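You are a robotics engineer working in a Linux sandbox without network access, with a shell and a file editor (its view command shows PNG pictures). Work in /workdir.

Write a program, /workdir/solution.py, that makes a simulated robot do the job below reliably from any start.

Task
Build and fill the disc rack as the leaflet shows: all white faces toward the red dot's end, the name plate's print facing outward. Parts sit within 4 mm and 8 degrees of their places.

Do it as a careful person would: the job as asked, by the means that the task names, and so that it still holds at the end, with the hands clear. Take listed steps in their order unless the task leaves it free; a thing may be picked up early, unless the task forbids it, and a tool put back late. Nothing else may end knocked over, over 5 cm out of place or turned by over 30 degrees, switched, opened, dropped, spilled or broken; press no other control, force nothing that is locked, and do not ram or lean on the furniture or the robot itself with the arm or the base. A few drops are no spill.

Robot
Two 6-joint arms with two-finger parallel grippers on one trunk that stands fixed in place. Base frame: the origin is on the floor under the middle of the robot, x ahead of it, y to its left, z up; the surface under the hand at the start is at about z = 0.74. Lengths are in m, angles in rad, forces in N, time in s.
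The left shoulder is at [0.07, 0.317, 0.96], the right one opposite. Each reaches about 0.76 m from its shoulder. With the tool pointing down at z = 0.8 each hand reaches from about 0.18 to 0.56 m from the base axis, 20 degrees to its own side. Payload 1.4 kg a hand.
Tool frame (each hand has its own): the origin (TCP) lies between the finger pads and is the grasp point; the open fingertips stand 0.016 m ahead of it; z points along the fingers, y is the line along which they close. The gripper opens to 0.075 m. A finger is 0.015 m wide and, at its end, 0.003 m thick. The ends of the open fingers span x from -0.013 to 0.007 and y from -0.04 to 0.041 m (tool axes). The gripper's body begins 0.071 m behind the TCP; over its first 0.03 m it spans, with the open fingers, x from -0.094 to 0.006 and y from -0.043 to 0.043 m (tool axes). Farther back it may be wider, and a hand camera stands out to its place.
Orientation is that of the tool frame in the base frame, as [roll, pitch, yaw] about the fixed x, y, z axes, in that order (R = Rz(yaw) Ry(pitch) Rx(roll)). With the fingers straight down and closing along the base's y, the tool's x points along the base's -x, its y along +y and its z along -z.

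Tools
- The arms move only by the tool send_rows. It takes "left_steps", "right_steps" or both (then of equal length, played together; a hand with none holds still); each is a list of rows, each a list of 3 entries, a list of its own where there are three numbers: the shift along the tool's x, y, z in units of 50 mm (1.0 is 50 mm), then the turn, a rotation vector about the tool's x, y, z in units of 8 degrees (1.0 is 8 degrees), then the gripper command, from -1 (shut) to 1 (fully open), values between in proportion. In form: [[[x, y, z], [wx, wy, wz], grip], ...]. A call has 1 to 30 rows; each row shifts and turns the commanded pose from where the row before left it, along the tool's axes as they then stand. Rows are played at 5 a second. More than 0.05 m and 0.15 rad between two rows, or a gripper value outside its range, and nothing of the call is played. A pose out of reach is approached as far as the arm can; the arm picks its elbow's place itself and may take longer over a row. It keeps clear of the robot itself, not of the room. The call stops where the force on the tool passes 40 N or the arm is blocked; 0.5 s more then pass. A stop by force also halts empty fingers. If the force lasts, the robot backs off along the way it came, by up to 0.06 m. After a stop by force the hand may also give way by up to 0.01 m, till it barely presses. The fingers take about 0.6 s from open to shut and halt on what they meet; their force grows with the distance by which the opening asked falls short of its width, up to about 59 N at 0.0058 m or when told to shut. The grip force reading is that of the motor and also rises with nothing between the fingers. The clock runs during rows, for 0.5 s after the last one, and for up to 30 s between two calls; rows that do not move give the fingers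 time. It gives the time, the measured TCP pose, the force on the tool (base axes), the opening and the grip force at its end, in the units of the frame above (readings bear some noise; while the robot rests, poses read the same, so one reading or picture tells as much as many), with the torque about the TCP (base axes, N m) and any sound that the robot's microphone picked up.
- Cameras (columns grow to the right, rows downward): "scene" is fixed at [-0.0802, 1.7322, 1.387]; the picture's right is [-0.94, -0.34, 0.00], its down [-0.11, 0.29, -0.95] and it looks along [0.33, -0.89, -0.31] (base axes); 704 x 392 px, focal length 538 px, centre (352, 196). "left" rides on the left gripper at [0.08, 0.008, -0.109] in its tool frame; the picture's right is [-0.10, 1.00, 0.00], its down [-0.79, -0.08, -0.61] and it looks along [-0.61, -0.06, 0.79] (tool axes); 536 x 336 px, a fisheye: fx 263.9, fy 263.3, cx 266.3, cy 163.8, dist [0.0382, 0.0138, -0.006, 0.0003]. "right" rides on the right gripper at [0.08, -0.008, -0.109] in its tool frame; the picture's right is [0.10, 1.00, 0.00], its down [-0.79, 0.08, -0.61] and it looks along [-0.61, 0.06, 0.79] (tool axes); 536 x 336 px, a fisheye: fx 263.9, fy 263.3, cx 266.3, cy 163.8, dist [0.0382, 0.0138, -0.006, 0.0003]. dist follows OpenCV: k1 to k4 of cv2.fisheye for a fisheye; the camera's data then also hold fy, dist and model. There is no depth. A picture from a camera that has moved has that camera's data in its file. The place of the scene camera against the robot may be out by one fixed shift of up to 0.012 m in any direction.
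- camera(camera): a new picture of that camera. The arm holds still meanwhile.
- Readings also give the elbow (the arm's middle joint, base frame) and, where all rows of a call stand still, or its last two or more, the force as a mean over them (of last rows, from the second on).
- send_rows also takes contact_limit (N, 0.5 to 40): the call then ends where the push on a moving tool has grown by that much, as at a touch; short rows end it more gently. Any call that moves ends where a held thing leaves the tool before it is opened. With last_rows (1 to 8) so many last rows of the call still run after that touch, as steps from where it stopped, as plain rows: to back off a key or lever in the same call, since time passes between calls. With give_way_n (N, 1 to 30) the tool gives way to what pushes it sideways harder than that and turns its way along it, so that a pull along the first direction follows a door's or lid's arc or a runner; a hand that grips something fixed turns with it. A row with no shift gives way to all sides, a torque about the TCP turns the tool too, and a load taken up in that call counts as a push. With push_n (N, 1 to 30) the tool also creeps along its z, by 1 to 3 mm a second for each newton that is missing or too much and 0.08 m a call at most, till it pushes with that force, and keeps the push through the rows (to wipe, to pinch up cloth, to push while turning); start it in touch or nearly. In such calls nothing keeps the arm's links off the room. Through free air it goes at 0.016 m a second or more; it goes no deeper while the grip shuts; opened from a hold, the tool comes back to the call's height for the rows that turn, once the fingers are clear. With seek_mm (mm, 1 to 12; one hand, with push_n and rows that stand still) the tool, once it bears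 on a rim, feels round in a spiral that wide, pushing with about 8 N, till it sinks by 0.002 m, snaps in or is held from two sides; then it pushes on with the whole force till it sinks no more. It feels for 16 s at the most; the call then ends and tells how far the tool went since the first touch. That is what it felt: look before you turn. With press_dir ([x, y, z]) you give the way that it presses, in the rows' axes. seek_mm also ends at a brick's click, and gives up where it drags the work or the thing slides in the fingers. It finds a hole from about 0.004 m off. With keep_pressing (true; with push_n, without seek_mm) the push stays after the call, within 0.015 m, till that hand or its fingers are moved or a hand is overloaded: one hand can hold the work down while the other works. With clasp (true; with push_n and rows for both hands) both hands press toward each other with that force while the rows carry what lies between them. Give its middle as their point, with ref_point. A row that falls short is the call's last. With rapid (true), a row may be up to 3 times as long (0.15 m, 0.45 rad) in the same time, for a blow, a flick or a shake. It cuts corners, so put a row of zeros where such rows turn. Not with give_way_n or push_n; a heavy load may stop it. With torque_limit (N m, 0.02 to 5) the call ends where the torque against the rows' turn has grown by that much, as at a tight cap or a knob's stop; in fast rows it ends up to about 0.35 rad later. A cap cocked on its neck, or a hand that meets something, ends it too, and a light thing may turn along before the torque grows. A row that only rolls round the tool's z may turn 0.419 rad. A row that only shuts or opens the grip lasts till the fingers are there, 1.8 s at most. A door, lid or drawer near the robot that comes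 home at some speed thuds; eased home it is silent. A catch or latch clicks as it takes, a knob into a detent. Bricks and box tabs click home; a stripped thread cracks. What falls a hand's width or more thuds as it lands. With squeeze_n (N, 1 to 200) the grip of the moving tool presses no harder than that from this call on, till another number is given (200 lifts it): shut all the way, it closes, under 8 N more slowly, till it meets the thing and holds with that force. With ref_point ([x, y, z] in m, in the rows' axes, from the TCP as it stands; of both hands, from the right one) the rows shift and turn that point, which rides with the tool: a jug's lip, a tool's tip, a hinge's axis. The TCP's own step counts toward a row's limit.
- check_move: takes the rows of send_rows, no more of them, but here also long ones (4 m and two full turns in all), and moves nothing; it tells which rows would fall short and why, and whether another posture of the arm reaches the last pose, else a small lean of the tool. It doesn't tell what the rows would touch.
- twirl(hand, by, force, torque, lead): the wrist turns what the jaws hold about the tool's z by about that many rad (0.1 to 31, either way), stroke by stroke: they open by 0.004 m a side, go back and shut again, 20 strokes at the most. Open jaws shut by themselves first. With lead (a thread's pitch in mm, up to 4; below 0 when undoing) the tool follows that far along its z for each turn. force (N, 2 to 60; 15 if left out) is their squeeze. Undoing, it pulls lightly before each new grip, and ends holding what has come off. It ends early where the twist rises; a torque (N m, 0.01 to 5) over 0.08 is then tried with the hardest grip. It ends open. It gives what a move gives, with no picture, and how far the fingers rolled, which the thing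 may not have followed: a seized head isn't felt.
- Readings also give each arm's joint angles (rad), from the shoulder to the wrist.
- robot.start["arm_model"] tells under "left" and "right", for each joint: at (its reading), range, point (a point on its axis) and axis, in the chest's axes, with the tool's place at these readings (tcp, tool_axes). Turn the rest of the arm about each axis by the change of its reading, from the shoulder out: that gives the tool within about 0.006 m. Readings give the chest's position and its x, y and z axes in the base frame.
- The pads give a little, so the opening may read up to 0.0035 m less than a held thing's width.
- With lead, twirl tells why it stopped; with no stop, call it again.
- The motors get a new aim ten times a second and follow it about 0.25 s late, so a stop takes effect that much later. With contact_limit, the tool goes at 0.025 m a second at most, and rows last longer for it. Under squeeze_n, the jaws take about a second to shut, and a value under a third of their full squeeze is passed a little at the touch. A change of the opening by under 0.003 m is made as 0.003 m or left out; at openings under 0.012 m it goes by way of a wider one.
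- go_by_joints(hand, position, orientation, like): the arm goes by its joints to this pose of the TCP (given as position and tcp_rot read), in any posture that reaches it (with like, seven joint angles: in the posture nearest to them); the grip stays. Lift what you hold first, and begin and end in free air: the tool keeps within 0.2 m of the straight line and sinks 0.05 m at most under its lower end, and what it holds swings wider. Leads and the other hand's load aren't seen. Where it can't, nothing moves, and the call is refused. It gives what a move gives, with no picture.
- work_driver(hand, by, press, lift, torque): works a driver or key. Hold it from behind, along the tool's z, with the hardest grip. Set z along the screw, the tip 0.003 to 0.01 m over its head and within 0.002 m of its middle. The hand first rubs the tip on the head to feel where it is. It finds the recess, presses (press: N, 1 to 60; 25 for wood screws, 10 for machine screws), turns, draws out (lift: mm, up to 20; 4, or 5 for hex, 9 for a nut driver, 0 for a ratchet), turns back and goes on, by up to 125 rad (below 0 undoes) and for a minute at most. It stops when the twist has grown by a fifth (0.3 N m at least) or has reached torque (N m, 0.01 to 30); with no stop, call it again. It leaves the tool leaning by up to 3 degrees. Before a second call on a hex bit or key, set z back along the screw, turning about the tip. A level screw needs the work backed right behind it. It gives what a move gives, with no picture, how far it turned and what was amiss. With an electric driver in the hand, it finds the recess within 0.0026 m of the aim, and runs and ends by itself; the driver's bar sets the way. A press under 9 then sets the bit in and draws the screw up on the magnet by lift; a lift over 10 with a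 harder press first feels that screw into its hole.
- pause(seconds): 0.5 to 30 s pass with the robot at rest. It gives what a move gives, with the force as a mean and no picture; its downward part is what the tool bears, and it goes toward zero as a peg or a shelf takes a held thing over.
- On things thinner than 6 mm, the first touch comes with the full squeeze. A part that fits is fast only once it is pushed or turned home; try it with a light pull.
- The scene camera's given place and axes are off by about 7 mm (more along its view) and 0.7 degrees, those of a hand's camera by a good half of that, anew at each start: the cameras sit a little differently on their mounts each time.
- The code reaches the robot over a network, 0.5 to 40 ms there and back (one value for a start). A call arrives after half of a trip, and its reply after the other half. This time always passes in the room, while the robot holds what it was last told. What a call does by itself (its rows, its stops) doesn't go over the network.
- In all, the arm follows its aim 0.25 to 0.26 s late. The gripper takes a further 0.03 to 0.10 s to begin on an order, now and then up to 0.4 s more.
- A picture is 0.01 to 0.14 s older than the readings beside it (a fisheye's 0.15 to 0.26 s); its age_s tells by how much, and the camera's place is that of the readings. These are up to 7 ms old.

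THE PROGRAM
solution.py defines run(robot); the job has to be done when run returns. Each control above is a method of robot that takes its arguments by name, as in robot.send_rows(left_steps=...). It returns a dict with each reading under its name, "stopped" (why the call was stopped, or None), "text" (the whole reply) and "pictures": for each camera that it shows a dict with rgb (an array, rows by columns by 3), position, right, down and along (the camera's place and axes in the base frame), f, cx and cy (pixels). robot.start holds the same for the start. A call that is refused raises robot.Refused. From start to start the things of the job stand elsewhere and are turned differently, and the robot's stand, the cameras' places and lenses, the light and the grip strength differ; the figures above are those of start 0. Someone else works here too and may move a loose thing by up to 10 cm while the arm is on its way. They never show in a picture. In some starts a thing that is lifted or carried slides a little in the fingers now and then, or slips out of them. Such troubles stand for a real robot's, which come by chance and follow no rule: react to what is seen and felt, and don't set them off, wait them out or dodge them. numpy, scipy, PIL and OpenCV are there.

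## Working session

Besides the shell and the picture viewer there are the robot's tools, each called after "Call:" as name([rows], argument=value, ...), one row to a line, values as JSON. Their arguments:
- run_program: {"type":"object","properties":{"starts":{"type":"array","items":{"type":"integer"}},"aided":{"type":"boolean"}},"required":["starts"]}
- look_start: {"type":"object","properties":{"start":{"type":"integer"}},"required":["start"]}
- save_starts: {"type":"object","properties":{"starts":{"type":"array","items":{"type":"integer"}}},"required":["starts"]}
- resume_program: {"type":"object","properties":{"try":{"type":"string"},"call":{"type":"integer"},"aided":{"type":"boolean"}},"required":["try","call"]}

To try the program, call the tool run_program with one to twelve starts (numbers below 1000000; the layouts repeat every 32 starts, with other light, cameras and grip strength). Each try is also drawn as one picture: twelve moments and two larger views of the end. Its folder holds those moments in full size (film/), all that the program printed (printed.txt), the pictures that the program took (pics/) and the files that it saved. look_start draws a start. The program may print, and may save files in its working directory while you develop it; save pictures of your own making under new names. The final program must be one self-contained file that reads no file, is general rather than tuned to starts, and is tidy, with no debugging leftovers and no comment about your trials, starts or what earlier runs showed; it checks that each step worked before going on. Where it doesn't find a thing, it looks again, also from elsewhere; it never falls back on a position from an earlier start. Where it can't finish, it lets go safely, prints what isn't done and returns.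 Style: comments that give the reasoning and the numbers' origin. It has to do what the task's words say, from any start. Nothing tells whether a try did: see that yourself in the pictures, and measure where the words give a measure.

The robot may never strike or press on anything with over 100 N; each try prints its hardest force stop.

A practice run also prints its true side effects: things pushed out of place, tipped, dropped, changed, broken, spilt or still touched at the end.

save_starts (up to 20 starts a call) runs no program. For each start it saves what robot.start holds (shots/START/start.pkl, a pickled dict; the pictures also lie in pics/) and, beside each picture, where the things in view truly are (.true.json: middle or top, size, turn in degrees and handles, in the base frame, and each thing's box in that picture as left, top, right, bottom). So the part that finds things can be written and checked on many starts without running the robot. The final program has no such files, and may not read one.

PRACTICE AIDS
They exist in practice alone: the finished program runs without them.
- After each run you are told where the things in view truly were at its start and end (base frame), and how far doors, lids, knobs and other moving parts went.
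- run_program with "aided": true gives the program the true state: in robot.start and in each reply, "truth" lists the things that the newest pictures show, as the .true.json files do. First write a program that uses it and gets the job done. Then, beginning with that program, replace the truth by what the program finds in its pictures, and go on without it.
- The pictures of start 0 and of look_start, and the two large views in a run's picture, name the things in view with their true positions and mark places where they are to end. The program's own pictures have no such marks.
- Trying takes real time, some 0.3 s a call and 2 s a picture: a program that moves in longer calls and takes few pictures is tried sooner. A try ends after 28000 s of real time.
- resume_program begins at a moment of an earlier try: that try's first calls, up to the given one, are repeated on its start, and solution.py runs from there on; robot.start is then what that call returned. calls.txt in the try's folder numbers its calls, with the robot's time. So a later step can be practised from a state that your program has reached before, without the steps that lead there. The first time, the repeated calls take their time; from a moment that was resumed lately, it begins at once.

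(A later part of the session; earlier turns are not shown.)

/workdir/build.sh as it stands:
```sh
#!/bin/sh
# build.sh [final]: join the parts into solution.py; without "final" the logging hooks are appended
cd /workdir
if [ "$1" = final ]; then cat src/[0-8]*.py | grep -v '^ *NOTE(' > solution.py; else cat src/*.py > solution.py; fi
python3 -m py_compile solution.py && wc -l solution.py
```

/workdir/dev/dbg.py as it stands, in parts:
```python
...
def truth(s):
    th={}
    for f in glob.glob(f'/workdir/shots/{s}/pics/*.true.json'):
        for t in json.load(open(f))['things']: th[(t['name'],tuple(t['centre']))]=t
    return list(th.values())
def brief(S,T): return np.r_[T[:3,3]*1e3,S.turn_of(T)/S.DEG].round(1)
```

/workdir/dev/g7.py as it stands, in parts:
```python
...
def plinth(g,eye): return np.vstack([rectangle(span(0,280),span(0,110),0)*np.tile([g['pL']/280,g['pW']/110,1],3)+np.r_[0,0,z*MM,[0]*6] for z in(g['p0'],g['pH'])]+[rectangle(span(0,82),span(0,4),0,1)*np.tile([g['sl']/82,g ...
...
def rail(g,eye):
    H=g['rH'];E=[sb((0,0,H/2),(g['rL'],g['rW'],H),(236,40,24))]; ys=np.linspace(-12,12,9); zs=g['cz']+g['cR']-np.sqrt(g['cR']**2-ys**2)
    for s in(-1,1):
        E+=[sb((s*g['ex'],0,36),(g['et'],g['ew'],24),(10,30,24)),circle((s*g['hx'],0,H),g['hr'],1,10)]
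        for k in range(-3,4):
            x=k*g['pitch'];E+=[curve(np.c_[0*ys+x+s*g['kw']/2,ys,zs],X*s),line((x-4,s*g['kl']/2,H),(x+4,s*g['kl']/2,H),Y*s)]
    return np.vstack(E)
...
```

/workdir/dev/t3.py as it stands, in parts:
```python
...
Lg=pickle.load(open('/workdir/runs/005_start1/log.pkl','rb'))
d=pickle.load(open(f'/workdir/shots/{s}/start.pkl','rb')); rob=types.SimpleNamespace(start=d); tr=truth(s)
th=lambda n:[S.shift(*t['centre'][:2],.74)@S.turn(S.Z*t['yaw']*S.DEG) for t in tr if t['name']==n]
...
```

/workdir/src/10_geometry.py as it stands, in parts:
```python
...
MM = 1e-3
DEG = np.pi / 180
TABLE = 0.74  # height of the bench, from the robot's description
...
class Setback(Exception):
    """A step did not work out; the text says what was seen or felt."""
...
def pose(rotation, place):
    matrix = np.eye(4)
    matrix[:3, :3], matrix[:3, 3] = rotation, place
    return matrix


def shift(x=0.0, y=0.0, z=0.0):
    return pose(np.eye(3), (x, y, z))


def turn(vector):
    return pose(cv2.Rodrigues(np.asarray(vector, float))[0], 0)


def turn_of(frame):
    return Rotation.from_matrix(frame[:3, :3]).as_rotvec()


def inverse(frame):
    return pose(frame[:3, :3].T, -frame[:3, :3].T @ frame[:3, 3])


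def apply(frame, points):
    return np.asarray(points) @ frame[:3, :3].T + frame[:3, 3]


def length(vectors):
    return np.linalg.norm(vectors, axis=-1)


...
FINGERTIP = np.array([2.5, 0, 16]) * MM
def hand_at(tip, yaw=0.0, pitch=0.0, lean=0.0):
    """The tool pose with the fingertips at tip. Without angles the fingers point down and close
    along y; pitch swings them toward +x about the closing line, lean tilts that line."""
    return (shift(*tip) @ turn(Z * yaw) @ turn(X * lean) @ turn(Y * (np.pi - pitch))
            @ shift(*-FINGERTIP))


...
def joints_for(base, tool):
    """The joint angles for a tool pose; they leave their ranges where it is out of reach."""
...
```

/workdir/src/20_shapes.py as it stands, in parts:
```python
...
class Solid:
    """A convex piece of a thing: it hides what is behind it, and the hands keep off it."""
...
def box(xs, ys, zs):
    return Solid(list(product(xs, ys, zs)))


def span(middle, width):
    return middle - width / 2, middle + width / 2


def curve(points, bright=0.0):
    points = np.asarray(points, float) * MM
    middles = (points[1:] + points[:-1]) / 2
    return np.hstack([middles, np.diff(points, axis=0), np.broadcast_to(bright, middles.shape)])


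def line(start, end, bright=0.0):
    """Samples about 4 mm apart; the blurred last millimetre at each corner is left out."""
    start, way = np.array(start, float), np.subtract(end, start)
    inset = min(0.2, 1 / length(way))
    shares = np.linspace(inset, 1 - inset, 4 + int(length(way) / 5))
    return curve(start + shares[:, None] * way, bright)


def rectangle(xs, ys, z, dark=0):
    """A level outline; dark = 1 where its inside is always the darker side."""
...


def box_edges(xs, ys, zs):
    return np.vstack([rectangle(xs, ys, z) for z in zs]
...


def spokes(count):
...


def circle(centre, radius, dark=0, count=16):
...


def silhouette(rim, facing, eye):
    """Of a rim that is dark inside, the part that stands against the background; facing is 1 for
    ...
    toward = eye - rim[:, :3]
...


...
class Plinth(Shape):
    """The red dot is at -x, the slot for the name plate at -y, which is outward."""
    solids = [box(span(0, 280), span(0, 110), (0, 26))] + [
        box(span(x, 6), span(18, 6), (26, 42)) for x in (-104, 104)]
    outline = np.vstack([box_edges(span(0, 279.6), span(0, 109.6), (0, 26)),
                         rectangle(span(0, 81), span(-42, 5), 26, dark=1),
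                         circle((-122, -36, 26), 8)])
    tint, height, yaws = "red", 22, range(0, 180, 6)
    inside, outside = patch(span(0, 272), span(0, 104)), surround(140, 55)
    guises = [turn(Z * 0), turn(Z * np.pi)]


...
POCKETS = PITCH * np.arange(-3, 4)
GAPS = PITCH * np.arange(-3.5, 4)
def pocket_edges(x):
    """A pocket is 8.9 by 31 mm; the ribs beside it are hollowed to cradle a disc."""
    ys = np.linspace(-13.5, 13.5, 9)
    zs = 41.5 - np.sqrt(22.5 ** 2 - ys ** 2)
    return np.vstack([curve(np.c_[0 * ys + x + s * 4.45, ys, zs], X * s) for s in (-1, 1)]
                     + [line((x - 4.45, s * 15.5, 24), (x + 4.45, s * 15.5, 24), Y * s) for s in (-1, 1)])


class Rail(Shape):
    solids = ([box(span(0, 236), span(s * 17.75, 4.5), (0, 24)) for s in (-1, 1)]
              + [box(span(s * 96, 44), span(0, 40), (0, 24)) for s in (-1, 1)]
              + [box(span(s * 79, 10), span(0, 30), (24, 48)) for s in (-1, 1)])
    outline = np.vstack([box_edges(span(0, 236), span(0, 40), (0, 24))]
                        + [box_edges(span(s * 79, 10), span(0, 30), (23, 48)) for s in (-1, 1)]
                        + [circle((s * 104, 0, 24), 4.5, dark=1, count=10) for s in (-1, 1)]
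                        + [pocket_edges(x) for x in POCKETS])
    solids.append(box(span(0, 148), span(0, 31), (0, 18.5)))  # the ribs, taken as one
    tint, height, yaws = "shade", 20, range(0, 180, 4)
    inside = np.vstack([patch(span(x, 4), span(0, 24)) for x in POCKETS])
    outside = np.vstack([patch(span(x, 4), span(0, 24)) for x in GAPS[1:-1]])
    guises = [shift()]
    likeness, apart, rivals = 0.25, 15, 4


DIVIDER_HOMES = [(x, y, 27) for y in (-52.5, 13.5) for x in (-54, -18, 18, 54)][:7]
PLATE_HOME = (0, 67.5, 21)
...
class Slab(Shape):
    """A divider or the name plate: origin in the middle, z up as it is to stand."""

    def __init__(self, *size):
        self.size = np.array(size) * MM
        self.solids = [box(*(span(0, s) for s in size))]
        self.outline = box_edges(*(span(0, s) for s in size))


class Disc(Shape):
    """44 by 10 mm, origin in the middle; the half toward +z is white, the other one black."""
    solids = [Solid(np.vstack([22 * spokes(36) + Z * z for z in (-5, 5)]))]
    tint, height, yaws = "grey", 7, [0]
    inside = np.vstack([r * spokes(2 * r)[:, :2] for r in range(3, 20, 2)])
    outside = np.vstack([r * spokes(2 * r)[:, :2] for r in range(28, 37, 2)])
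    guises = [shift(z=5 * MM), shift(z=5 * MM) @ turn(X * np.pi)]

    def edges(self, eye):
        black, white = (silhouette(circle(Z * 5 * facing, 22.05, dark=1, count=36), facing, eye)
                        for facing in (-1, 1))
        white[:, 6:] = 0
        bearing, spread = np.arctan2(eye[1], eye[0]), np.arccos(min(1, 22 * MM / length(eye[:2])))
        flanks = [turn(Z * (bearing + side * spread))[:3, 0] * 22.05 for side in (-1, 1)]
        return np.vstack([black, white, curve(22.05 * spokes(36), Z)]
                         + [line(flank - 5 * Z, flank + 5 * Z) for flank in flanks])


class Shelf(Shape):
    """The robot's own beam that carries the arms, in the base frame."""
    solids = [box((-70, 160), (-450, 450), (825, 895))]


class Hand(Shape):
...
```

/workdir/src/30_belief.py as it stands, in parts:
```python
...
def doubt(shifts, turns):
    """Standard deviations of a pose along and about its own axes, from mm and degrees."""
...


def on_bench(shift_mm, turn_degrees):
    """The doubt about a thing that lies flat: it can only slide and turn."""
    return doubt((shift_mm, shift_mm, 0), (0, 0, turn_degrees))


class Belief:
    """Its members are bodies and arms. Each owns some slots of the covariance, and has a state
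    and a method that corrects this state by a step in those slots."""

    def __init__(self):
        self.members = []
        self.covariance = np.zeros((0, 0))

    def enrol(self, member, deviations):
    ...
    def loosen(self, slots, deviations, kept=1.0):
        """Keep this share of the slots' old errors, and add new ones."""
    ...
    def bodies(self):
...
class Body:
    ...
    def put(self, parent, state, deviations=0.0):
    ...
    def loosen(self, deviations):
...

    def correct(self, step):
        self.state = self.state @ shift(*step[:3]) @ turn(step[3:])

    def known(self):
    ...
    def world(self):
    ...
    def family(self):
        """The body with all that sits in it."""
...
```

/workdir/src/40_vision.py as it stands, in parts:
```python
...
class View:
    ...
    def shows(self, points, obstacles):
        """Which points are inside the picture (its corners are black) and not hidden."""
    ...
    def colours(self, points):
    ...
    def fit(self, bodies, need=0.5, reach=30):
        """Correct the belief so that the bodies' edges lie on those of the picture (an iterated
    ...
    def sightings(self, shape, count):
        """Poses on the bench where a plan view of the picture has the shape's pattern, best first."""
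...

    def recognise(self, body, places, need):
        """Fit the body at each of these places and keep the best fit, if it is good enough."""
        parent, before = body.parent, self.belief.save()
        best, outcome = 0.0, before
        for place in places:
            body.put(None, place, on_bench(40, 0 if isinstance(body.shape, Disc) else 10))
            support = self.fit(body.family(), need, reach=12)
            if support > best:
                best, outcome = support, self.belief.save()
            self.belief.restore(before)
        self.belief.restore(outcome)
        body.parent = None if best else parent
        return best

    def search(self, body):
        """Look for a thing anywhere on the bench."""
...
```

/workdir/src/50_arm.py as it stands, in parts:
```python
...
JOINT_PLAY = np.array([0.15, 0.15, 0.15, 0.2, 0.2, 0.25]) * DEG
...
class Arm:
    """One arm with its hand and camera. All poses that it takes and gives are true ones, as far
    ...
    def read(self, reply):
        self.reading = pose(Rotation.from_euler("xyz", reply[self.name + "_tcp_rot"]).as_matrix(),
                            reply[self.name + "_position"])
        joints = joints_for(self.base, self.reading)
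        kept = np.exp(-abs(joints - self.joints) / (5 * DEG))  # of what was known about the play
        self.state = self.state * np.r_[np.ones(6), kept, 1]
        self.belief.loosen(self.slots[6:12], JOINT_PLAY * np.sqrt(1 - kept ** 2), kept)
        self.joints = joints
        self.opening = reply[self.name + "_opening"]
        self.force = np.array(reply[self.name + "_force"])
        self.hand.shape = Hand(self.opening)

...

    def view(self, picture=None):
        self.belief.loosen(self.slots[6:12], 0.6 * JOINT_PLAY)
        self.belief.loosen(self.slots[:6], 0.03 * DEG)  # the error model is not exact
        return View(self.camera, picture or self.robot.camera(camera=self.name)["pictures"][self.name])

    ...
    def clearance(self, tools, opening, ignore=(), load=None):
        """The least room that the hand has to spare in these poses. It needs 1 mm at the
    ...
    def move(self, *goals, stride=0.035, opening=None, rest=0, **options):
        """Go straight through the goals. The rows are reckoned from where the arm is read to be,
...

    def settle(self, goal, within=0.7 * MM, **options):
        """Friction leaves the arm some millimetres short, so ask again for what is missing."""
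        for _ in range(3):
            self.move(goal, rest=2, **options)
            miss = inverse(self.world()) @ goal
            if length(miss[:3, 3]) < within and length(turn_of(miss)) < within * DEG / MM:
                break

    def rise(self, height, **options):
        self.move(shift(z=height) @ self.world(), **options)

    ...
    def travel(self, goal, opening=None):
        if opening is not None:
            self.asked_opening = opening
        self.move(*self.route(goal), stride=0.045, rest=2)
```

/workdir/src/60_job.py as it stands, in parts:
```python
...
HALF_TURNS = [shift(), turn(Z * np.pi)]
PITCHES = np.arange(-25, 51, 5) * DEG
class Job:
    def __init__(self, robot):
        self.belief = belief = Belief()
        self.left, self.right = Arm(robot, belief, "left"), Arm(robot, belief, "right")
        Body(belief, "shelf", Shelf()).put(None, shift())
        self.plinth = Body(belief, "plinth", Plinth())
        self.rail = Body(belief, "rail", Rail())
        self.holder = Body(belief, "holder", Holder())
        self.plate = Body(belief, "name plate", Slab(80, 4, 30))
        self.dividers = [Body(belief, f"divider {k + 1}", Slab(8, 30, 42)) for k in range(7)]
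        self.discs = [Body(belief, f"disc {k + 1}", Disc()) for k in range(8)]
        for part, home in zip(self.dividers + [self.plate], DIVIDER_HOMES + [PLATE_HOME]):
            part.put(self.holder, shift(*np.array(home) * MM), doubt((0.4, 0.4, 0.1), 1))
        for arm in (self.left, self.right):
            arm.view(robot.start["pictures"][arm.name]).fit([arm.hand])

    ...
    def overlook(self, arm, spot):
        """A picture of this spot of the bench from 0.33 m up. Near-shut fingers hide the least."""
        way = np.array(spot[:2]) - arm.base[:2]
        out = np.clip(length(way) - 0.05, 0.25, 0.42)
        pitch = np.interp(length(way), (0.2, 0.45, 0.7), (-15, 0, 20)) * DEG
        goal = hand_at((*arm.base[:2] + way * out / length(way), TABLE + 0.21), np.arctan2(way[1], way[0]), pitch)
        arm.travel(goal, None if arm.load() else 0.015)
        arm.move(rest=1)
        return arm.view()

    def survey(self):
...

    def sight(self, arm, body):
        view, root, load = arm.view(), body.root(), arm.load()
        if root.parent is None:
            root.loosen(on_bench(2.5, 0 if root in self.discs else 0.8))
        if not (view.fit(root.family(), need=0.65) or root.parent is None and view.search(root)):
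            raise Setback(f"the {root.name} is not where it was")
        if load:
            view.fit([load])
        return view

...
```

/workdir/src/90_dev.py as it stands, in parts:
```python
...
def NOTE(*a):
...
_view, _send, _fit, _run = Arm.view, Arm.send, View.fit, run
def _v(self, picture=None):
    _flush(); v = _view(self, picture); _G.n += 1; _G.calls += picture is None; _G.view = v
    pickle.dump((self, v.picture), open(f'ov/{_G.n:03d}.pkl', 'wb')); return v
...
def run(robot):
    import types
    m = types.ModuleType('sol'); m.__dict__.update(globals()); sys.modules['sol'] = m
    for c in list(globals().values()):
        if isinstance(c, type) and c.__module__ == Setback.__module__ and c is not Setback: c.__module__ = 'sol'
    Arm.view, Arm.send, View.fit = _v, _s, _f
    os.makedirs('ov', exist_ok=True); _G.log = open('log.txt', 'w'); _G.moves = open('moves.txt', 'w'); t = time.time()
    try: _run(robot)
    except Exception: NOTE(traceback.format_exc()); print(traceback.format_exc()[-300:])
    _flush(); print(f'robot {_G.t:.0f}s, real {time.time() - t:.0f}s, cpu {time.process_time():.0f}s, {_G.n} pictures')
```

```bash
cd /workdir && python3 - <<'E'
p='src/20_shapes.py'; s=open(p).read()
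def R(a,b):
    global s
    assert a in s,a
    s=s.replace(a,b)
R('''    solids = [box(span(0, 280), span(0, 110), (0, 26))] + [
        box(span(x, 6), span(18, 6), (26, 42)) for x in (-104, 104)]
    outline = np.vstack([box_edges(span(0, 279.6), span(0, 109.6), (0, 26)),
                         rectangle(span(0, 81), span(-42, 5), 26, dark=1),
                         circle((-122, -36, 26), 8)])''','''    solids = [box(span(0, 279.2), span(0, 109.2), (0, 27.4))] + [
        box(span(x, 6), span(18, 6), (27, 42)) for x in (-104, 104)]
    outline = np.vstack([box_edges(span(0, 279.2), span(0, 109.2), (0.4, 27.4)),
                         rectangle(span(0, 82), span(-42, 5), 28, dark=1),
                         circle((-123, -36, 28), 8.2)])''')
R("8.9 by 31","9 by 31");R("4.45","4.5")
R('''    solids = ([box(span(0, 236), span(s * 17.75, 4.5), (0, 24)) for s in (-1, 1)]
              + [box(span(s * 96, 44), span(0, 40), (0, 24)) for s in (-1, 1)]
              + [box(span(s * 79, 10), span(0, 30), (24, 48)) for s in (-1, 1)])
    outline = np.vstack([box_edges(span(0, 236), span(0, 40), (0, 24))]
                        + [box_edges(span(s * 79, 10), span(0, 30), (23, 48)) for s in (-1, 1)]
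                        + [circle((s * 104, 0, 24), 4.5,''','''    solids = ([box(span(0, 235.5), span(s * 17.6, 4.2), (0, 23.7)) for s in (-1, 1)]
              + [box(span(s * 96, 43.5), span(0, 39.5), (0, 23.7)) for s in (-1, 1)]
              + [box(span(s * 79, 8.6), span(0, 30), (23, 47.6)) for s in (-1, 1)])
    outline = np.vstack([box_edges(span(0, 235.5), span(0, 39.5), (0.2, 23.7))]
                        + [box_edges(span(s * 79, 8.6), span(0, 30), (22, 47.6)) for s in (-1, 1)]
                        + [circle((s * 104, 0, 24), 4.7,''')
R('''    """A divider or the name plate: origin in the middle, z up as it is to stand."""

    def __init__(self, *size):
        self.size = np.array(size) * MM
        self.solids = [box(*(span(0, s) for s in size))]
        self.outline = box_edges(*(span(0, s) for s in size))
''','''    """A divider or the name plate: origin in the middle, x through its thickness, z up as it is
    to stand. Bevels make it look smaller than it is."""

    def __init__(self, size, bevel):
        self.size = np.array(size) * MM
        self.solids = [box(*(span(0, s - bevel) for s in size))]
        self.outline = box_edges(*(span(0, s - bevel) for s in size))
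''')
i=s.index('class Disc'); j=s.index('class Shelf')
s=s[:i]+'''class Disc(Shape):
    """Origin in the middle; the half toward +x is white, the other one black."""
    size = np.array([10, 44, 44]) * MM
    solids = [Solid(np.vstack([np.roll(21.8 * spokes(36) + Z * z, 1, 1) for z in (-4.8, 4.8)]))]
    tint, height, yaws = "grey", 7, [0]
    inside = np.vstack([r * spokes(2 * r)[:, :2] for r in range(3, 20, 2)])
    outside = np.vstack([r * spokes(2 * r)[:, :2] for r in range(28, 37, 2)])
    guises = [shift(z=5 * MM) @ turn(Y * side * np.pi / 2) for side in (-1, 1)]

    def edges(self, eye):
        """Worked out with the disc's axis as z, and then turned round to x."""
        eye = np.roll(eye, -1)
        black, white = (silhouette(circle(Z * 4.8 * facing, 21.9, dark=1, count=36), facing, eye)
                        for facing in (-1, 1))
        white[:, 6:] = 0
        bearing, spread = np.arctan2(eye[1], eye[0]), np.arccos(min(1, 22 * MM / length(eye[:2])))
        flanks = [turn(Z * (bearing + side * spread))[:3, 0] * 22 for side in (-1, 1)]
        edges = np.vstack([black, white, curve(22.05 * spokes(36), Z)]
                          + [line(flank - 5 * Z, flank + 5 * Z) for flank in flanks])
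        return np.roll(edges.reshape(-1, 3, 3), 1, 2).reshape(-1, 9)


'''+s[j:]
open(p,'w').write(s)

p='src/30_belief.py'; s=open(p).read()
i=s.index('def on_bench'); j=s.index('class Belief')
s=s[:i]+s[j:]
R('''    def correct(self, step):
        self.state = self.state @''','''    def may_have_slid(self, shift_mm, turn_degrees):
        """Add doubt in the ways in which a thing on the bench can move. A disc has no turn."""
        up = abs(self.world()[2, :3])
        self.loosen(doubt(shift_mm * (1 - up), turn_degrees * up * (not isinstance(self.shape, Disc))))

    def correct(self, step):
        self.state = self.state @''')
open(p,'w').write(s)

p='src/40_vision.py'; s=open(p).read()
R('''            body.put(None, place, on_bench(40, 0 if isinstance(body.shape, Disc) else 10))
            support = self.fit(body.family(), need, reach=12)
            if support > best:''','''            body.put(None, place)
            body.may_have_slid(40, 10)
            support = self.fit(body.family(), need, reach=12)
            if support > best and self.confirms(body):''')
R('''    def recognise(self,''','''    def tone(self, body, points_mm):
        """The log colour of a body at those of these points that show, or NaN if none does."""
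        points = apply(body.world(), np.array(points_mm) * MM)
        points = points[self.shows(points, self.belief.bodies())]
        return np.log(np.median(self.colours(points[None])[0], 0) + 8) if len(points) else np.full(3, np.nan)

    def confirms(self, body):
        """Edges hardly tell which way round the plinth or a disc lies, but colours do."""
        if isinstance(body.shape, Plinth):
            red, green, _ = (self.tone(body, 3 * spokes(8) + (-123, -36, 28))
                             - self.tone(body, 13 * spokes(8) + (-123, -36, 28)))
            return red - green > 0.3
        if isinstance(body.shape, Disc):
            up, ring = np.sign(body.world()[2, 0]), np.roll(spokes(16), 1, 1)
            against_bench = self.tone(body, 12 * ring + 5 * up * X) - self.tone(body, 38 * ring)
            return (against_bench.mean() + 0.15) * up > 0
        return True

    def recognise(self,''')
open(p,'w').write(s)

p='src/50_arm.py'; s=open(p).read()
i=s.index('    def settle'); j=s.index('    def rise')
s=s[:i]+'''    def misses(self, goal):
        """How far the fingertips are from a goal, as one length. The way in which they close
        counts fully, as it needs to be the most exact; a degree counts as a millimetre."""
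        miss = inverse(self.world() @ shift(*FINGERTIP)) @ goal @ shift(*FINGERTIP)
        return max(length(miss[:3, 3] * (0.6, 1, 0.5)), length(turn_of(miss)) * MM / DEG)

    def settle(self, goal, within):
        """Friction leaves the arm some millimetres off, so ask again for what is missing. The
        still rows let it come to rest for the next picture, which is 0.25 s old."""
        for _ in range(3):
            self.move(goal, stride=0.015, rest=1)
            if self.misses(goal) < within:
                break

'''+s[j:]
R('''    def view(self, picture=None):
        self.belief.loosen(self.slots[6:12], 0.6 * JOINT_PLAY)''','''    def view(self, picture=None, bent=0.6):
        self.belief.loosen(self.slots[6:12], bent * JOINT_PLAY)''')
R("stride=0.045, rest=2)","stride=0.045, rest=1)")
open(p,'w').write(s)

p='src/60_job.py'; s=open(p).read()
R("Slab(80, 4, 30)","Slab((4, 80, 30), 0.2)");R("Slab(8, 30, 42)","Slab((8, 30, 42), 0.7)")
R('''        for part, home in zip(self.dividers + [self.plate], DIVIDER_HOMES + [PLATE_HOME]):
            part.put(self.holder, shift(*np.array(home) * MM), doubt((0.4, 0.4, 0.1), 1))
''','''        for part, home in zip(self.dividers + [self.plate], DIVIDER_HOMES + [PLATE_HOME]):
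            part.put(self.holder, shift(*np.array(home) * MM) @ turn(-Z * np.pi / 2 * (part is self.plate)), doubt((0.4, 0.4, 0.1), 1))
''')
R("arm.move(rest=1)\n","arm.move(rest=2)\n")
i=s.index('    def sight')
s=s[:i]+'''    def sight(self, arm, body, bent=0.6):
        view, root, load = arm.view(bent=bent), body.root(), arm.load()
        if root.parent is None:
            root.may_have_slid(2.5, 0.8)
        if not (view.fit(root.family(), need=0.65 if root.parent is None else 0.45)
                or root.parent is None and root not in self.discs and view.search(root)):
            raise Setback(f"the {root.name} is not where it was")
        if load:
            load.loosen(0.5 * in_fingers(load.state))
            view.fit([load])
        return view

    def spot_discs(self):
        loose = [disc for disc in self.discs if disc.parent is None]
        for disc in loose:
            disc.put(None, None)
        for spot in ((0.42, -0.08), (0.6, -0.2), (0.25, -0.15), (0.5, 0.1)):
            view = self.overlook(self.right, spot)
            view.fit([self.right.hand])
            view.fit(self.plinth.family(), need=0.75)
            for place in view.sightings(Disc, 12):
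                unseen = [disc for disc in loose if not disc.known()]
                if unseen:
                    view.recognise(unseen[0], [place @ guise for guise in Disc.guises], need=0.7)
            if loose[0].known():
                NOTE("discs", *[d.world()[:3, [3, 0]].ravel()[[0, 2, 5]] for d in loose if d.known()])
                return
        raise Setback("no more discs are to be seen")

    # -- handling

    def aim(self, arm, body, place, within):
        """Bring the tool, or the part that it holds, to a place in the body's frame, by sight."""
        def goal():
            return body.world() @ place @ inverse(arm.load().state if arm.load() else shift())

        for _ in range(4):
            if length((goal() - arm.world())[:3, 3]) > 0.08:
                arm.travel(goal())
            arm.settle(goal(), 0.8 * within)
            view = self.sight(arm, body)
            NOTE("aim", body.name, inverse(arm.world()) @ goal())
            if arm.misses(goal()) < within:
                break
        return view

    def plan(self, arm, part, grips, opening, parent, seats, pick=True):
        options = []
        for (cost, grip), (more, seat) in product(grips, seats):
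            poses = [part.world() @ grip] * pick + [parent.world() @ seat @ grip]
            slack = min(arm.slack(shift(z=z) @ tool) for tool in poses for z in (0, 0.05))
            if slack > 0:
                options.append((cost + more + 3 * max(0, 0.35 - slack), poses, grip, seat))
        for _, poses, grip, seat in sorted(options, key=lambda option: option[0]):
            if arm.clearance(poses, opening, ignore=[part, self.left.hand, self.right.hand]).min() > -3 * MM:
                return grip, seat
        raise Setback(f"no way to reach the {part.name} and its place")

    def close_on(self, arm, part, grip, width):
        arm.move(opening=0, rest=3)
        if not width - 4 * MM < arm.opening < width + 2 * MM:
            raise Setback(f"the fingers shut to {arm.opening / MM:.0f} mm on the {part.name}")
        miss = inverse(arm.world()) @ part.world() @ grip
        held = shift(miss[0, 3], 0, miss[2, 3]) @ turn(Y * turn_of(miss)) @ inverse(grip)
        part.put(arm, held, in_fingers(held))

    def take(self, arm, part, grip, width, opening, hover):
        arm.asked_opening = opening
        up = part.world()[2, :3]
        self.aim(arm, part, shift(*up * hover) @ grip, (opening - width) / 4)
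        self.aim(arm, part, grip, 1.5 * MM)
        self.close_on(arm, part, grip, width)
        arm.rise(0.04, stride=0.012)

    def insert(self, arm, parent, seat, depth, hover):
        part = arm.load()
        across = abs((seat @ inverse(part.state))[:3, 1]).round()
        along = np.cross(Z, across)
        along *= np.sign(along @ (seat @ inverse(part.state))[:3, 0])  # toward the camera
        corner, tilt, aside = np.zeros(3), 0.0, 0.0
        if isinstance(part.shape, Slab):
            _, width, height = part.shape.size
            corner, tilt, aside = seat[:3, 3] + along * width / 2 - Z * height / 2, 6 * MM / width, 3 * MM

        def station(z, sway=0.0, back=0.0, tilted=0.0):
            return (shift(*corner + Z * z + across * sway - along * back) @ turn(np.cross(Z, along) * tilt * tilted)
                    @ shift(*-corner) @ seat)

        def follow(stations):
            arm.move(*(parent.world() @ place @ inverse(part.state) for place in stations), rest=1)

        def offset():
            return inverse(parent.world()) @ part.world() - seat

        self.aim(arm, parent, station(hover, 0, aside, 1), 6 * MM)
        for attempt in range(4):
            self.aim(arm, parent, station(depth + 4 * MM, 0, aside, 1), 1.0 * MM)
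            sway = (2 + 0.7 * attempt) * MM * np.sin(np.arange(1, 31) * np.pi / 2)
            stations = [station(depth + z, s, aside, 1) for z, s in zip(np.linspace(2, -5, 16) * MM, sway)]
            stations += [station(depth - (5 + 5 * t ** 2) * MM, s / 2, aside * np.interp(t, (0, 0.5, 1), (1, -0.7, 0)), 1 - t)
                         for t, s in zip(np.linspace(0, 1, 13)[1:], sway)]
            follow(stations)
            self.sight(arm, parent, bent=2.5)
            NOTE("IN", part.name, attempt, inverse(seat) @ inverse(parent.world()) @ part.world(), arm.force)
            if offset()[2, 3] < depth - 6 * MM:
                break
            arm.rise(0.015, stride=0.005)
        else:
            raise Setback(f"the {part.name} does not go in")
        heights = np.arange(offset()[2, 3] - 3 * MM, 0, -3 * MM)
        follow([station(z) for z in heights] + [station(-1 * MM)])
        self.sight(arm, parent, bent=2.5)
        NOTE("HOME", offset()[:3, 3] / MM, arm.force)
        arm.move(opening=arm.opening + 7 * MM, rest=2)
        part.put(parent, seat, doubt(0.4, 0.7))
        arm.rise(0.035, stride=0.012)

    def lying_grip(self, arm, disc):
        options = []
        place = disc.world()[:3, 3]
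        for yaw, pitch in product(np.arange(-180, 180, 15) * DEG, np.arange(15, 46, 5) * DEG):
            tool = hand_at((*place[:2], TABLE + (1 + 4.5 * np.sin(pitch)) * MM), yaw, pitch)
            slack = min(arm.slack(shift(z=z) @ tool) for z in (-0.005, 0.05))
            if slack > 0:
                roll = abs(joints_for(arm.base, tool)[5])
                options.append((abs(pitch - 20 * DEG) + 0.2 * roll + 3 * max(0, 0.35 - slack), yaw, tool))
        for _, yaw, tool in sorted(options, key=lambda option: option[0]):
            if arm.clearance([tool], 64 * MM, ignore=[disc, self.left.hand, self.right.hand])[0] > -2 * MM:
                face, heel = Z * np.sign(disc.world()[2, 0]), turn(Z * yaw)[:3, 0]
                disc.put(None, pose(np.c_[face, np.cross(heel, face), heel], place))
                disc.may_have_slid(6, 0)
                return inverse(disc.world()) @ tool
        return None

    def hand_over(self, giver, taker, grip):
        part = giver.load()
        given = inverse(part.state)
        face = np.sign(given[0, 2])  # turns the part so that the giver is above it
        flat = pose(np.c_[-Z * face, Y * face, X], 0)
        options = []
        for spot, yaw, tilt, roll in product(((0.32, 0, 0.88), (0.38, -0.04, 0.9), (0.3, -0.1, 0.88), (0.34, 0, 0.96)),
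                                             range(-180, 180, 20), (-60, -45, -30), (-25, 0, 25)):
            place = shift(*spot) @ turn(Z * yaw * DEG) @ turn(Y * tilt * DEG) @ turn(X * roll * DEG) @ flat
            slack = giver.slack(place @ given)
            if slack > 0.1:
                slack = min(slack, *(taker.slack(place @ grip @ shift(z=z)) for z in (0, -0.06)))
                options.append((-min(slack, 0.4) + spot[2] + 0.1 * abs(roll * DEG), place))
        for cost, place in sorted(options, key=lambda option: option[0]):
            if min(arm.clearance([place @ hold], 0.064, ignore=[part, giver.hand, taker.hand])[0]
                   for arm, hold in ((giver, given), (taker, grip))) > 0.015:
                break
        NOTE("meet", cost, place[:3, 3], joints_for(giver.base, place @ given) / DEG, joints_for(taker.base, place @ grip) / DEG)
        giver.travel(place @ given)
        giver.move(rest=1)
        part.loosen(in_fingers(part.state))
        giver.view().fit([part])
        NOTE("given", part.state @ given)
        taker.asked_opening = 30 * MM
        self.aim(taker, part, shift(face * 0.035) @ grip @ shift(z=-0.055), 15 * MM)
        self.aim(taker, part, grip @ shift(z=-0.028), 4 * MM)
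        self.aim(taker, part, grip, 1.5 * MM)
        self.close_on(taker, part, grip, part.shape.size[0])
        giver.move(opening=giver.opening + 20 * MM, rest=2)
        giver.move(shift(*-part.world()[:3, 2] * 0.04) @ giver.world() @ shift(z=-0.04), stride=0.02)

    # -- the leaflet's steps

    def mount_rail(self):
        grips = [(abs(pitch - 12 * DEG), turn(Z * yaw) @ hand_at((-8 * MM * (1 - pitch / (22 * DEG)), 0, 8 * MM), 0, pitch))
                 for yaw in (-np.pi / 2, np.pi / 2) for pitch in PITCHES if pitch >= 0]
        seats = [(0, shift(0, 18 * MM, 28 * MM) @ flip) for flip in HALF_TURNS]
        grip, seat = self.plan(self.left, self.rail, grips, 35 * MM, self.plinth, seats)
        self.left.asked_opening = 35 * MM
        self.aim(self.left, self.rail, shift(z=0.06) @ grip, 6 * MM)
        self.take(self.left, self.rail, grip, 30 * MM, 35 * MM, 20 * MM)
        self.insert(self.left, self.plinth, seat, 14 * MM, 35 * MM)
        self.rail.put(self.plinth, seats[0][1], doubt((0.5, 0.5, 0.1), (0.1, 0.1, 0.3)))

    def set_divider(self, part, x):
        seats = [(0, shift(x * MM, 0, 21 * MM) @ flip) for flip in HALF_TURNS]
        grip, seat = self.plan(self.left, part, top_grips(part, 13), 14 * MM, self.rail, seats)
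        self.take(self.left, part, grip, 8 * MM, 26 * MM, 30 * MM)
        self.insert(self.left, self.rail, seat, 24 * MM, 60 * MM)

    def stand_disc(self, x):
        lying = [disc for disc in self.discs if disc.known() and disc.parent is None]
        if not lying:
            self.spot_discs()
            lying = [disc for disc in self.discs if disc.known() and disc.parent is None]
        disc = min(lying, key=lambda disc: length(disc.world()[:3, 3] - self.right.base))
        self.take(self.right, disc, self.lying_grip(self.right, disc), 44 * MM, 64 * MM, 35 * MM)
        seats = [(abs(spin) / 2, shift(x * MM, 0, 41 * MM) @ turn(Z * np.pi) @ turn(X * spin))
                 for spin in np.arange(-45, 46, 5) * DEG]
        grips = [(0, turn(Z * yaw) @ hand_at((-2 * MM, 0, 8 * MM))) for yaw in (-np.pi / 2, np.pi / 2)]
        grip, seat = self.plan(self.left, disc, grips, 14 * MM, self.rail, seats, pick=False)
        self.hand_over(self.right, self.left, grip)
        self.insert(self.left, self.rail, seat, (29 if abs(x) > 60 else 23) * MM, 58 * MM)

    def set_plate(self):
        seats = [(0, shift(0, -42 * MM, 31 * MM) @ turn(-Z * np.pi / 2))]
        grip, seat = self.plan(self.left, self.plate, top_grips(self.plate, 11), 14 * MM, self.plinth, seats)
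        self.take(self.left, self.plate, grip, 4 * MM, 24 * MM, 40 * MM)
        self.insert(self.left, self.plinth, seat, 12 * MM, 55 * MM)


def in_fingers(held):
    closing = abs(held[1, :3])
    return doubt(1.5 - 1.35 * closing, 0.3 + 1.7 * closing)


def top_grips(part, bite_mm):
    return [(abs(pitch - 5 * DEG), hand_at(Z * (part.shape.size[2] / 2 - bite_mm * MM), yaw, pitch))
            for yaw in (-np.pi / 2, np.pi / 2) for pitch in PITCHES]


def run(robot):
    job = Job(robot)
    job.right.travel(hand_at((0.3, -0.35, 0.95)))
    job.survey()
    job.mount_rail()
    for part, x in zip(job.dividers, POCKETS):
        job.set_divider(part, x)
    for x in GAPS[:3]:
        job.left.travel(hand_at((0.35, 0.32, 0.92)))
        job.stand_disc(x)
    job.set_plate()
'''
open(p,'w').write(s)
E
./build.sh
```

```text
1171 solution.py
```

Call:
run_program(starts=[1,16])

```text
start 1: the program ran to its end; ended at 16 s after 9 calls; force stops 0; side effects: none; picture: runs/009_start1/film.png
truly, at the start (base frame, m): rack plinth middle [0.491, 0.236, 0.761], turned -102.0 degrees; rack rail middle [0.28, 0.29, 0.764], turned -37.0 degrees; divider middle [0.4, 0.546, 0.767], turned -79.0 degrees; divider middle [0.407, 0.511, 0.767], turned -79.0 degrees; divider middle [0.414, 0.475, 0.767], turned -79.0 degrees; divider middle [0.421, 0.44, 0.767], turned -79.0 degrees; divider middle [0.465, 0.559, 0.767], turned -79.0 degrees; divider middle [0.472, 0.523, 0.767], turned -79.0 degrees; divider middle [0.479, 0.488, 0.767], turned -79.0 degrees; name plate middle [0.528, 0.516, 0.761], turned -79.0 degrees; show disc middle [0.257, -0.067, 0.745], turned -118.0 degrees; show disc middle [0.245, 0.012, 0.745], turned -105.0 degrees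; show disc middle [0.597, -0.099, 0.745], turned 31.0 degrees; show disc middle [0.398, 0.021, 0.745], turned -97.0 degrees; show disc middle [0.498, -0.046, 0.745], turned -79.0 degrees; show disc middle [0.491, -0.188, 0.745], turned -24.0 degrees
truly, at the end (base frame, m): rack plinth middle [0.491, 0.236, 0.761], turned -102.0 degrees; rack rail middle [0.28, 0.29, 0.764], turned -37.0 degrees; divider middle [0.4, 0.546, 0.767], turned -79.0 degrees; divider middle [0.407, 0.511, 0.767], turned -79.0 degrees; divider middle [0.414, 0.475, 0.767], turned -79.0 degrees; divider middle [0.421, 0.44, 0.767], turned -79.0 degrees; divider middle [0.465, 0.559, 0.767], turned -79.0 degrees; divider middle [0.472, 0.523, 0.767], turned -79.0 degrees; divider middle [0.479, 0.488, 0.767], turned -79.0 degrees; name plate middle [0.528, 0.516, 0.761], turned -79.0 degrees; show disc middle [0.257, -0.067, 0.745], turned -118.0 degrees; show disc middle [0.245, 0.012, 0.745], turned -105.0 degrees; show disc middle [0.597, -0.099, 0.745], turned 31.0 degrees; show disc middle [0.398, 0.021, 0.745], turned -97.0 degrees; show disc middle [0.498, -0.046, 0.745], turned -79.0 degrees; show disc middle [0.491, -0.188, 0.745], turned -24.0 degrees
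^^^^^^^^^^^^^^^^^
  File "solution.py", line 949, in aim
    view = self.sight(arm, body)
  File "solution.py", line 910, in sight
    view, root, load = arm.view(bent=bent), body.root(), arm.load()
                       ~~~~~~~~^^^^^^^^^^^
TypeError: _v() got an unexpected keyword argument 'bent'

robot 16s, real 12s, cpu 4s, 4 pictures

start 16: the program ran to its end; ended at 14 s after 6 calls; force stops 0; side effects: none; picture: runs/009_start16/film.png
truly, at the start (base frame, m): rack plinth middle [0.493, 0.187, 0.761], turned -104.0 degrees; rack rail middle [0.295, 0.197, 0.764], turned 118.0 degrees; divider middle [0.323, 0.502, 0.767], turned -79.0 degrees; divider middle [0.33, 0.467, 0.767], turned -79.0 degrees; divider middle [0.337, 0.432, 0.767], turned -79.0 degrees; divider middle [0.343, 0.396, 0.767], turned -79.0 degrees; divider middle [0.388, 0.515, 0.767], turned -79.0 degrees; divider middle [0.395, 0.479, 0.767], turned -79.0 degrees; divider middle [0.401, 0.444, 0.767], turned -79.0 degrees; name plate middle [0.451, 0.472, 0.761], turned -79.0 degrees; show disc middle [0.465, -0.233, 0.745], turned -78.0 degrees; show disc middle [0.391, -0.113, 0.745], turned -84.0 degrees; show disc middle [0.299, -0.212, 0.745], turned 0.0 degrees; show disc middle [0.491, -0.012, 0.745], turned -106.0 degrees; show disc middle [0.536, -0.125, 0.745], turned -89.0 degrees; show disc middle [0.275, 0.005, 0.745], turned -35.0 degrees
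truly, at the end (base frame, m): rack plinth middle [0.493, 0.187, 0.761], turned -104.0 degrees; rack rail middle [0.295, 0.197, 0.764], turned 118.0 degrees; divider middle [0.323, 0.502, 0.767], turned -79.0 degrees; divider middle [0.33, 0.467, 0.767], turned -79.0 degrees; divider middle [0.337, 0.432, 0.767], turned -79.0 degrees; divider middle [0.343, 0.396, 0.767], turned -79.0 degrees; divider middle [0.388, 0.515, 0.767], turned -79.0 degrees; divider middle [0.395, 0.479, 0.767], turned -79.0 degrees; divider middle [0.401, 0.444, 0.767], turned -79.0 degrees; name plate middle [0.451, 0.472, 0.761], turned -79.0 degrees; show disc middle [0.465, -0.233, 0.745], turned -78.0 degrees; show disc middle [0.391, -0.113, 0.745], turned -84.0 degrees; show disc middle [0.299, -0.212, 0.745], turned 0.0 degrees; show disc middle [0.491, -0.012, 0.745], turned -106.0 degrees; show disc middle [0.536, -0.125, 0.745], turned -89.0 degrees; show disc middle [0.275, 0.005, 0.745], turned -35.0 degrees
^^^^^^^^^^^^^^^^^
  File "solution.py", line 949, in aim
    view = self.sight(arm, body)
  File "solution.py", line 910, in sight
    view, root, load = arm.view(bent=bent), body.root(), arm.load()
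                       ~~~~~~~~^^^^^^^^^^^
TypeError: _v() got an unexpected keyword argument 'bent'

robot 14s, real 9s, cpu 3s, 3 pictures
```

```bash
cd /workdir && sed -i 's/def _v(self, picture=None):/def _v(self, picture=None, **k):/; s/v = _view(self, picture);/v = _view(self, picture, **k);/; s/print(traceback.format_exc()\[-300:\])/print(traceback.format_exc().splitlines()[-1])/' src/90_dev.py && ./build.sh && cat > dev/dry.py <<'E'
"""kinematic dry run of the job on saved layouts: perfect arms, no pictures"""
from dbg import *
import traceback
S=load(); from sol import *
V='-v' in sys.argv
S.NOTE=lambda *a:V and a[0] not in('aim','IN','HOME','given') and print('   ',*[brief(S,x) if getattr(x,'shape',0)==(4,4) else np.round(x,2) if not isinstance(x,str) else x for x in a])
class Rob:
    Refused=ValueError
    def __init__(s,d):
        s.start=d; s.d=dict(d); s.T={h:pose(Rotation.from_euler('xyz',d[h+'_tcp_rot']).as_matrix(),d[h+'_position']) for h in('left','right')}; s.w={'left':0,'right':0}; s.t=0; s.n=0; s.worst={}
    def camera(s,camera): s.n+=1; return dict(pictures={camera:{'x':1}})
    def send_rows(s,**k):
        for h in s.T:
            rows=k.get(h+'_steps',[]); assert len(rows)<=30
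            for p,w,g in rows:
                assert length(p)<=1 and length(w)*8*DEG<=.15 and -1<=g<=1
                s.T[h]=s.T[h]@shift(*np.array(p)*.05)@turn(np.array(w)*8*DEG); s.t+=.2
                o=(g+1)/2*.075; s.w[h]*=o<s.w[h]; s.d[h+'_opening']=max(o,s.w[h])
            s.d[h+'_position']=s.T[h][:3,3]; s.d[h+'_tcp_rot']=Rotation.from_matrix(s.T[h][:3,:3]).as_euler('xyz')
        s.t+=.5; return dict(s.d)
class FV:
    def __init__(s,camera,picture): s.camera=camera
    def fit(s,*a,**k): return .9
    support=fit
    def __getattr__(s,k): return lambda *a,**k:True
    def search(s,b):
        if not b.known(): b.put(None,W[b.name])
        return .9
    def sightings(s,shape,n): return [p for p in W['discs']]
    def recognise(s,b,places,need): b.put(None,places[int(places[0][0,3]*1e3)%2]); return .9
S.View=FV
co=Job.close_on
def close_on(self,arm,part,grip,width):
    arm.robot.w[arm.name]=width-.001; p=part.world()[:2,3]
    if part in self.discs: W['discs']=[d for d in W['discs'] if length(d[:2,3]-p)>.02]
    return co(self,arm,part,grip,width)
Job.close_on=close_on
ro=Arm.route
def route(self,goal):
    P=ro(self,goal); c=self.clearance(P,self.opening,load=self.load()).min(); sl=self.slack(goal)
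    if c<-.002 or sl<-.02: print('    route',self.name,getattr(self.load(),'name',''),'clear %.3f slack %.2f'%(c,sl),self.world()[:3,3],goal[:3,3])
    return P
Arm.route=route
for s in [int(a) for a in sys.argv[1:] if a!='-v'] or range(22):
    d=pickle.load(open(f'/workdir/shots/{s}/start.pkl','rb')); tr=truth(s)
    th=lambda n:[shift(*t['centre'][:2],.74)@turn(Z*t['yaw']*DEG) for t in tr if t['name']==n]
    W=dict(plinth=th('rack plinth')[0],rail=th('rack rail')[0],holder=th('name plate')[0]@shift(y=-.0675),discs=th('show disc'))
    rng=np.random.default_rng(s)
    while len(W['discs'])<8:
        p=shift(rng.uniform(.25,.6),rng.uniform(-.35,-.2),.74)
        if min(length(p[:2,3]-q[:2,3]) for q in W['discs'])>.08: W['discs'].append(p)
    r=Rob(d); t=time.time()
    try: S.run(r); e=''
    except Setback as x: e=str(x)
    except Exception: e=traceback.format_exc()[-500:]
    print(s,'%.0fs %d pictures, cpu %.0f'%(r.t,r.n,time.time()-t),e)
E
cd dev; python3 dry.py -v 1 16
```

```text
1171 solution.py
    discs [ 0.26 -0.07 -1.  ] [ 0.24  0.01 -1.  ] [ 0.6 -0.1 -1. ] [0.4  0.02 1.  ] [ 0.5  -0.05  1.  ] [ 0.49 -0.19 -1.  ] [ 0.3  -0.21  1.  ] [ 0.36 -0.29 -1.  ]
    meet 0.49 [0.32 0.   0.88] [ 27.86  31.16  85.88  67.54 -64.91 -95.05] [-53.15  -2.79 131.16   6.84   4.84  94.86]
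    meet 0.48 [0.32 0.   0.88] [ 33.97   6.31 130.41 -12.83 -40.71 -23.66] [-28.17  23.55  94.03  45.1   42.21 -24.9 ]
    meet 0.48 [0.32 0.   0.88] [ 33.97   6.31 130.41 -12.83 -40.71 -23.66] [-28.17  23.55  94.03  45.1   42.21 -24.9 ]
1 339s 87 pictures, cpu 3 
    discs [ 0.46 -0.23 -1.  ] [ 0.39 -0.11 -1.  ] [ 0.3  -0.21 -1.  ] [ 0.49 -0.01 -1.  ] [ 0.54 -0.12  1.  ] [ 0.28  0.   -1.  ] [ 0.28 -0.3   1.  ] [ 0.47 -0.35 -1.  ]
    meet 0.49 [0.32 0.   0.88] [ 27.86  31.16  85.88  67.54 -64.91 -95.05] [-53.15  -2.79 131.16   6.84   4.84  94.86]
    meet 0.48 [0.32 0.   0.88] [ 33.97   6.31 130.42 -12.83 -40.71 -23.66] [-28.17  23.55  94.03  45.1   42.21 -24.9 ]
    meet 0.48 [0.32 0.   0.88] [ 33.97   6.31 130.41 -12.83 -40.71 -23.66] [-28.17  23.55  94.03  45.1   42.21 -24.9 ]
16 345s 87 pictures, cpu 3 
```

Call:
run_program(starts=[1,16])

```text
start 1: the program ran to its end; ended at 68 s after 55 calls; force stops 0; side effects: rack rail is still touched; picture: runs/010_start1/film.png
truly, at the start (base frame, m): rack plinth middle [0.491, 0.236, 0.761], turned -102.0 degrees; rack rail middle [0.28, 0.29, 0.764], turned -37.0 degrees; divider middle [0.4, 0.546, 0.767], turned -79.0 degrees; divider middle [0.407, 0.511, 0.767], turned -79.0 degrees; divider middle [0.414, 0.475, 0.767], turned -79.0 degrees; divider middle [0.421, 0.44, 0.767], turned -79.0 degrees; divider middle [0.465, 0.559, 0.767], turned -79.0 degrees; divider middle [0.472, 0.523, 0.767], turned -79.0 degrees; divider middle [0.479, 0.488, 0.767], turned -79.0 degrees; name plate middle [0.528, 0.516, 0.761], turned -79.0 degrees; show disc middle [0.257, -0.067, 0.745], turned -118.0 degrees; show disc middle [0.245, 0.012, 0.745], turned -105.0 degrees; show disc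 middle [0.597, -0.099, 0.745], turned 31.0 degrees; show disc middle [0.398, 0.021, 0.745], turned -97.0 degrees; show disc middle [0.498, -0.046, 0.745], turned -79.0 degrees; show disc middle [0.491, -0.188, 0.745], turned -24.0 degrees
truly, at the end (base frame, m): rack plinth middle [0.491, 0.236, 0.761], turned -102.0 degrees; rack rail middle [0.404, 0.547, 0.818], turned -78.0 degrees; divider middle [0.4, 0.546, 0.767], turned -79.0 degrees; divider middle [0.407, 0.511, 0.767], turned -79.0 degrees; divider middle [0.414, 0.475, 0.767], turned -79.0 degrees; divider middle [0.421, 0.44, 0.767], turned -79.0 degrees; divider middle [0.465, 0.559, 0.767], turned -79.0 degrees; divider middle [0.472, 0.523, 0.767], turned -79.0 degrees; divider middle [0.479, 0.488, 0.767], turned -79.0 degrees; name plate middle [0.528, 0.516, 0.761], turned -79.0 degrees; show disc middle [0.257, -0.067, 0.745], turned -118.0 degrees; show disc middle [0.245, 0.012, 0.745], turned -105.0 degrees; show disc middle [0.597, -0.099, 0.745], turned 31.0 degrees; show disc middle [0.398, 0.021, 0.745], turned -97.0 degrees; show disc middle [0.498, -0.046, 0.745], turned -79.0 degrees; show disc middle [0.491, -0.188, 0.745], turned -24.0 degrees
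<run_path>.Setback: the holder is not where it was
robot 68s, real 70s, cpu 8s, 18 pictures

start 16: the program ran to its end; ended at 48 s after 34 calls; force stops 0; side effects: rack rail is still touched; picture: runs/010_start16/film.png
truly, at the start (base frame, m): rack plinth middle [0.493, 0.187, 0.761], turned -104.0 degrees; rack rail middle [0.295, 0.197, 0.764], turned 118.0 degrees; divider middle [0.323, 0.502, 0.767], turned -79.0 degrees; divider middle [0.33, 0.467, 0.767], turned -79.0 degrees; divider middle [0.337, 0.432, 0.767], turned -79.0 degrees; divider middle [0.343, 0.396, 0.767], turned -79.0 degrees; divider middle [0.388, 0.515, 0.767], turned -79.0 degrees; divider middle [0.395, 0.479, 0.767], turned -79.0 degrees; divider middle [0.401, 0.444, 0.767], turned -79.0 degrees; name plate middle [0.451, 0.472, 0.761], turned -79.0 degrees; show disc middle [0.465, -0.233, 0.745], turned -78.0 degrees; show disc middle [0.391, -0.113, 0.745], turned -84.0 degrees; show disc middle [0.299, -0.212, 0.745], turned 0.0 degrees; show disc middle [0.491, -0.012, 0.745], turned -106.0 degrees; show disc middle [0.536, -0.125, 0.745], turned -89.0 degrees; show disc middle [0.275, 0.005, 0.745], turned -35.0 degrees
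truly, at the end (base frame, m): rack plinth middle [0.493, 0.187, 0.761], turned -104.0 degrees; rack rail middle [0.33, 0.501, 0.816], turned 101.0 degrees; divider middle [0.323, 0.502, 0.767], turned -79.0 degrees; divider middle [0.33, 0.467, 0.767], turned -79.0 degrees; divider middle [0.337, 0.432, 0.767], turned -79.0 degrees; divider middle [0.343, 0.396, 0.767], turned -79.0 degrees; divider middle [0.388, 0.515, 0.767], turned -79.0 degrees; divider middle [0.395, 0.479, 0.767], turned -79.0 degrees; divider middle [0.401, 0.444, 0.767], turned -79.0 degrees; name plate middle [0.451, 0.472, 0.761], turned -79.0 degrees; show disc middle [0.465, -0.233, 0.745], turned -78.0 degrees; show disc middle [0.391, -0.113, 0.745], turned -84.0 degrees; show disc middle [0.299, -0.212, 0.745], turned 0.0 degrees; show disc middle [0.491, -0.012, 0.745], turned -106.0 degrees; show disc middle [0.536, -0.125, 0.745], turned -89.0 degrees; show disc middle [0.275, 0.005, 0.745], turned -35.0 degrees
<run_path>.Setback: the holder is not where it was
robot 48s, real 46s, cpu 6s, 12 pictures
```

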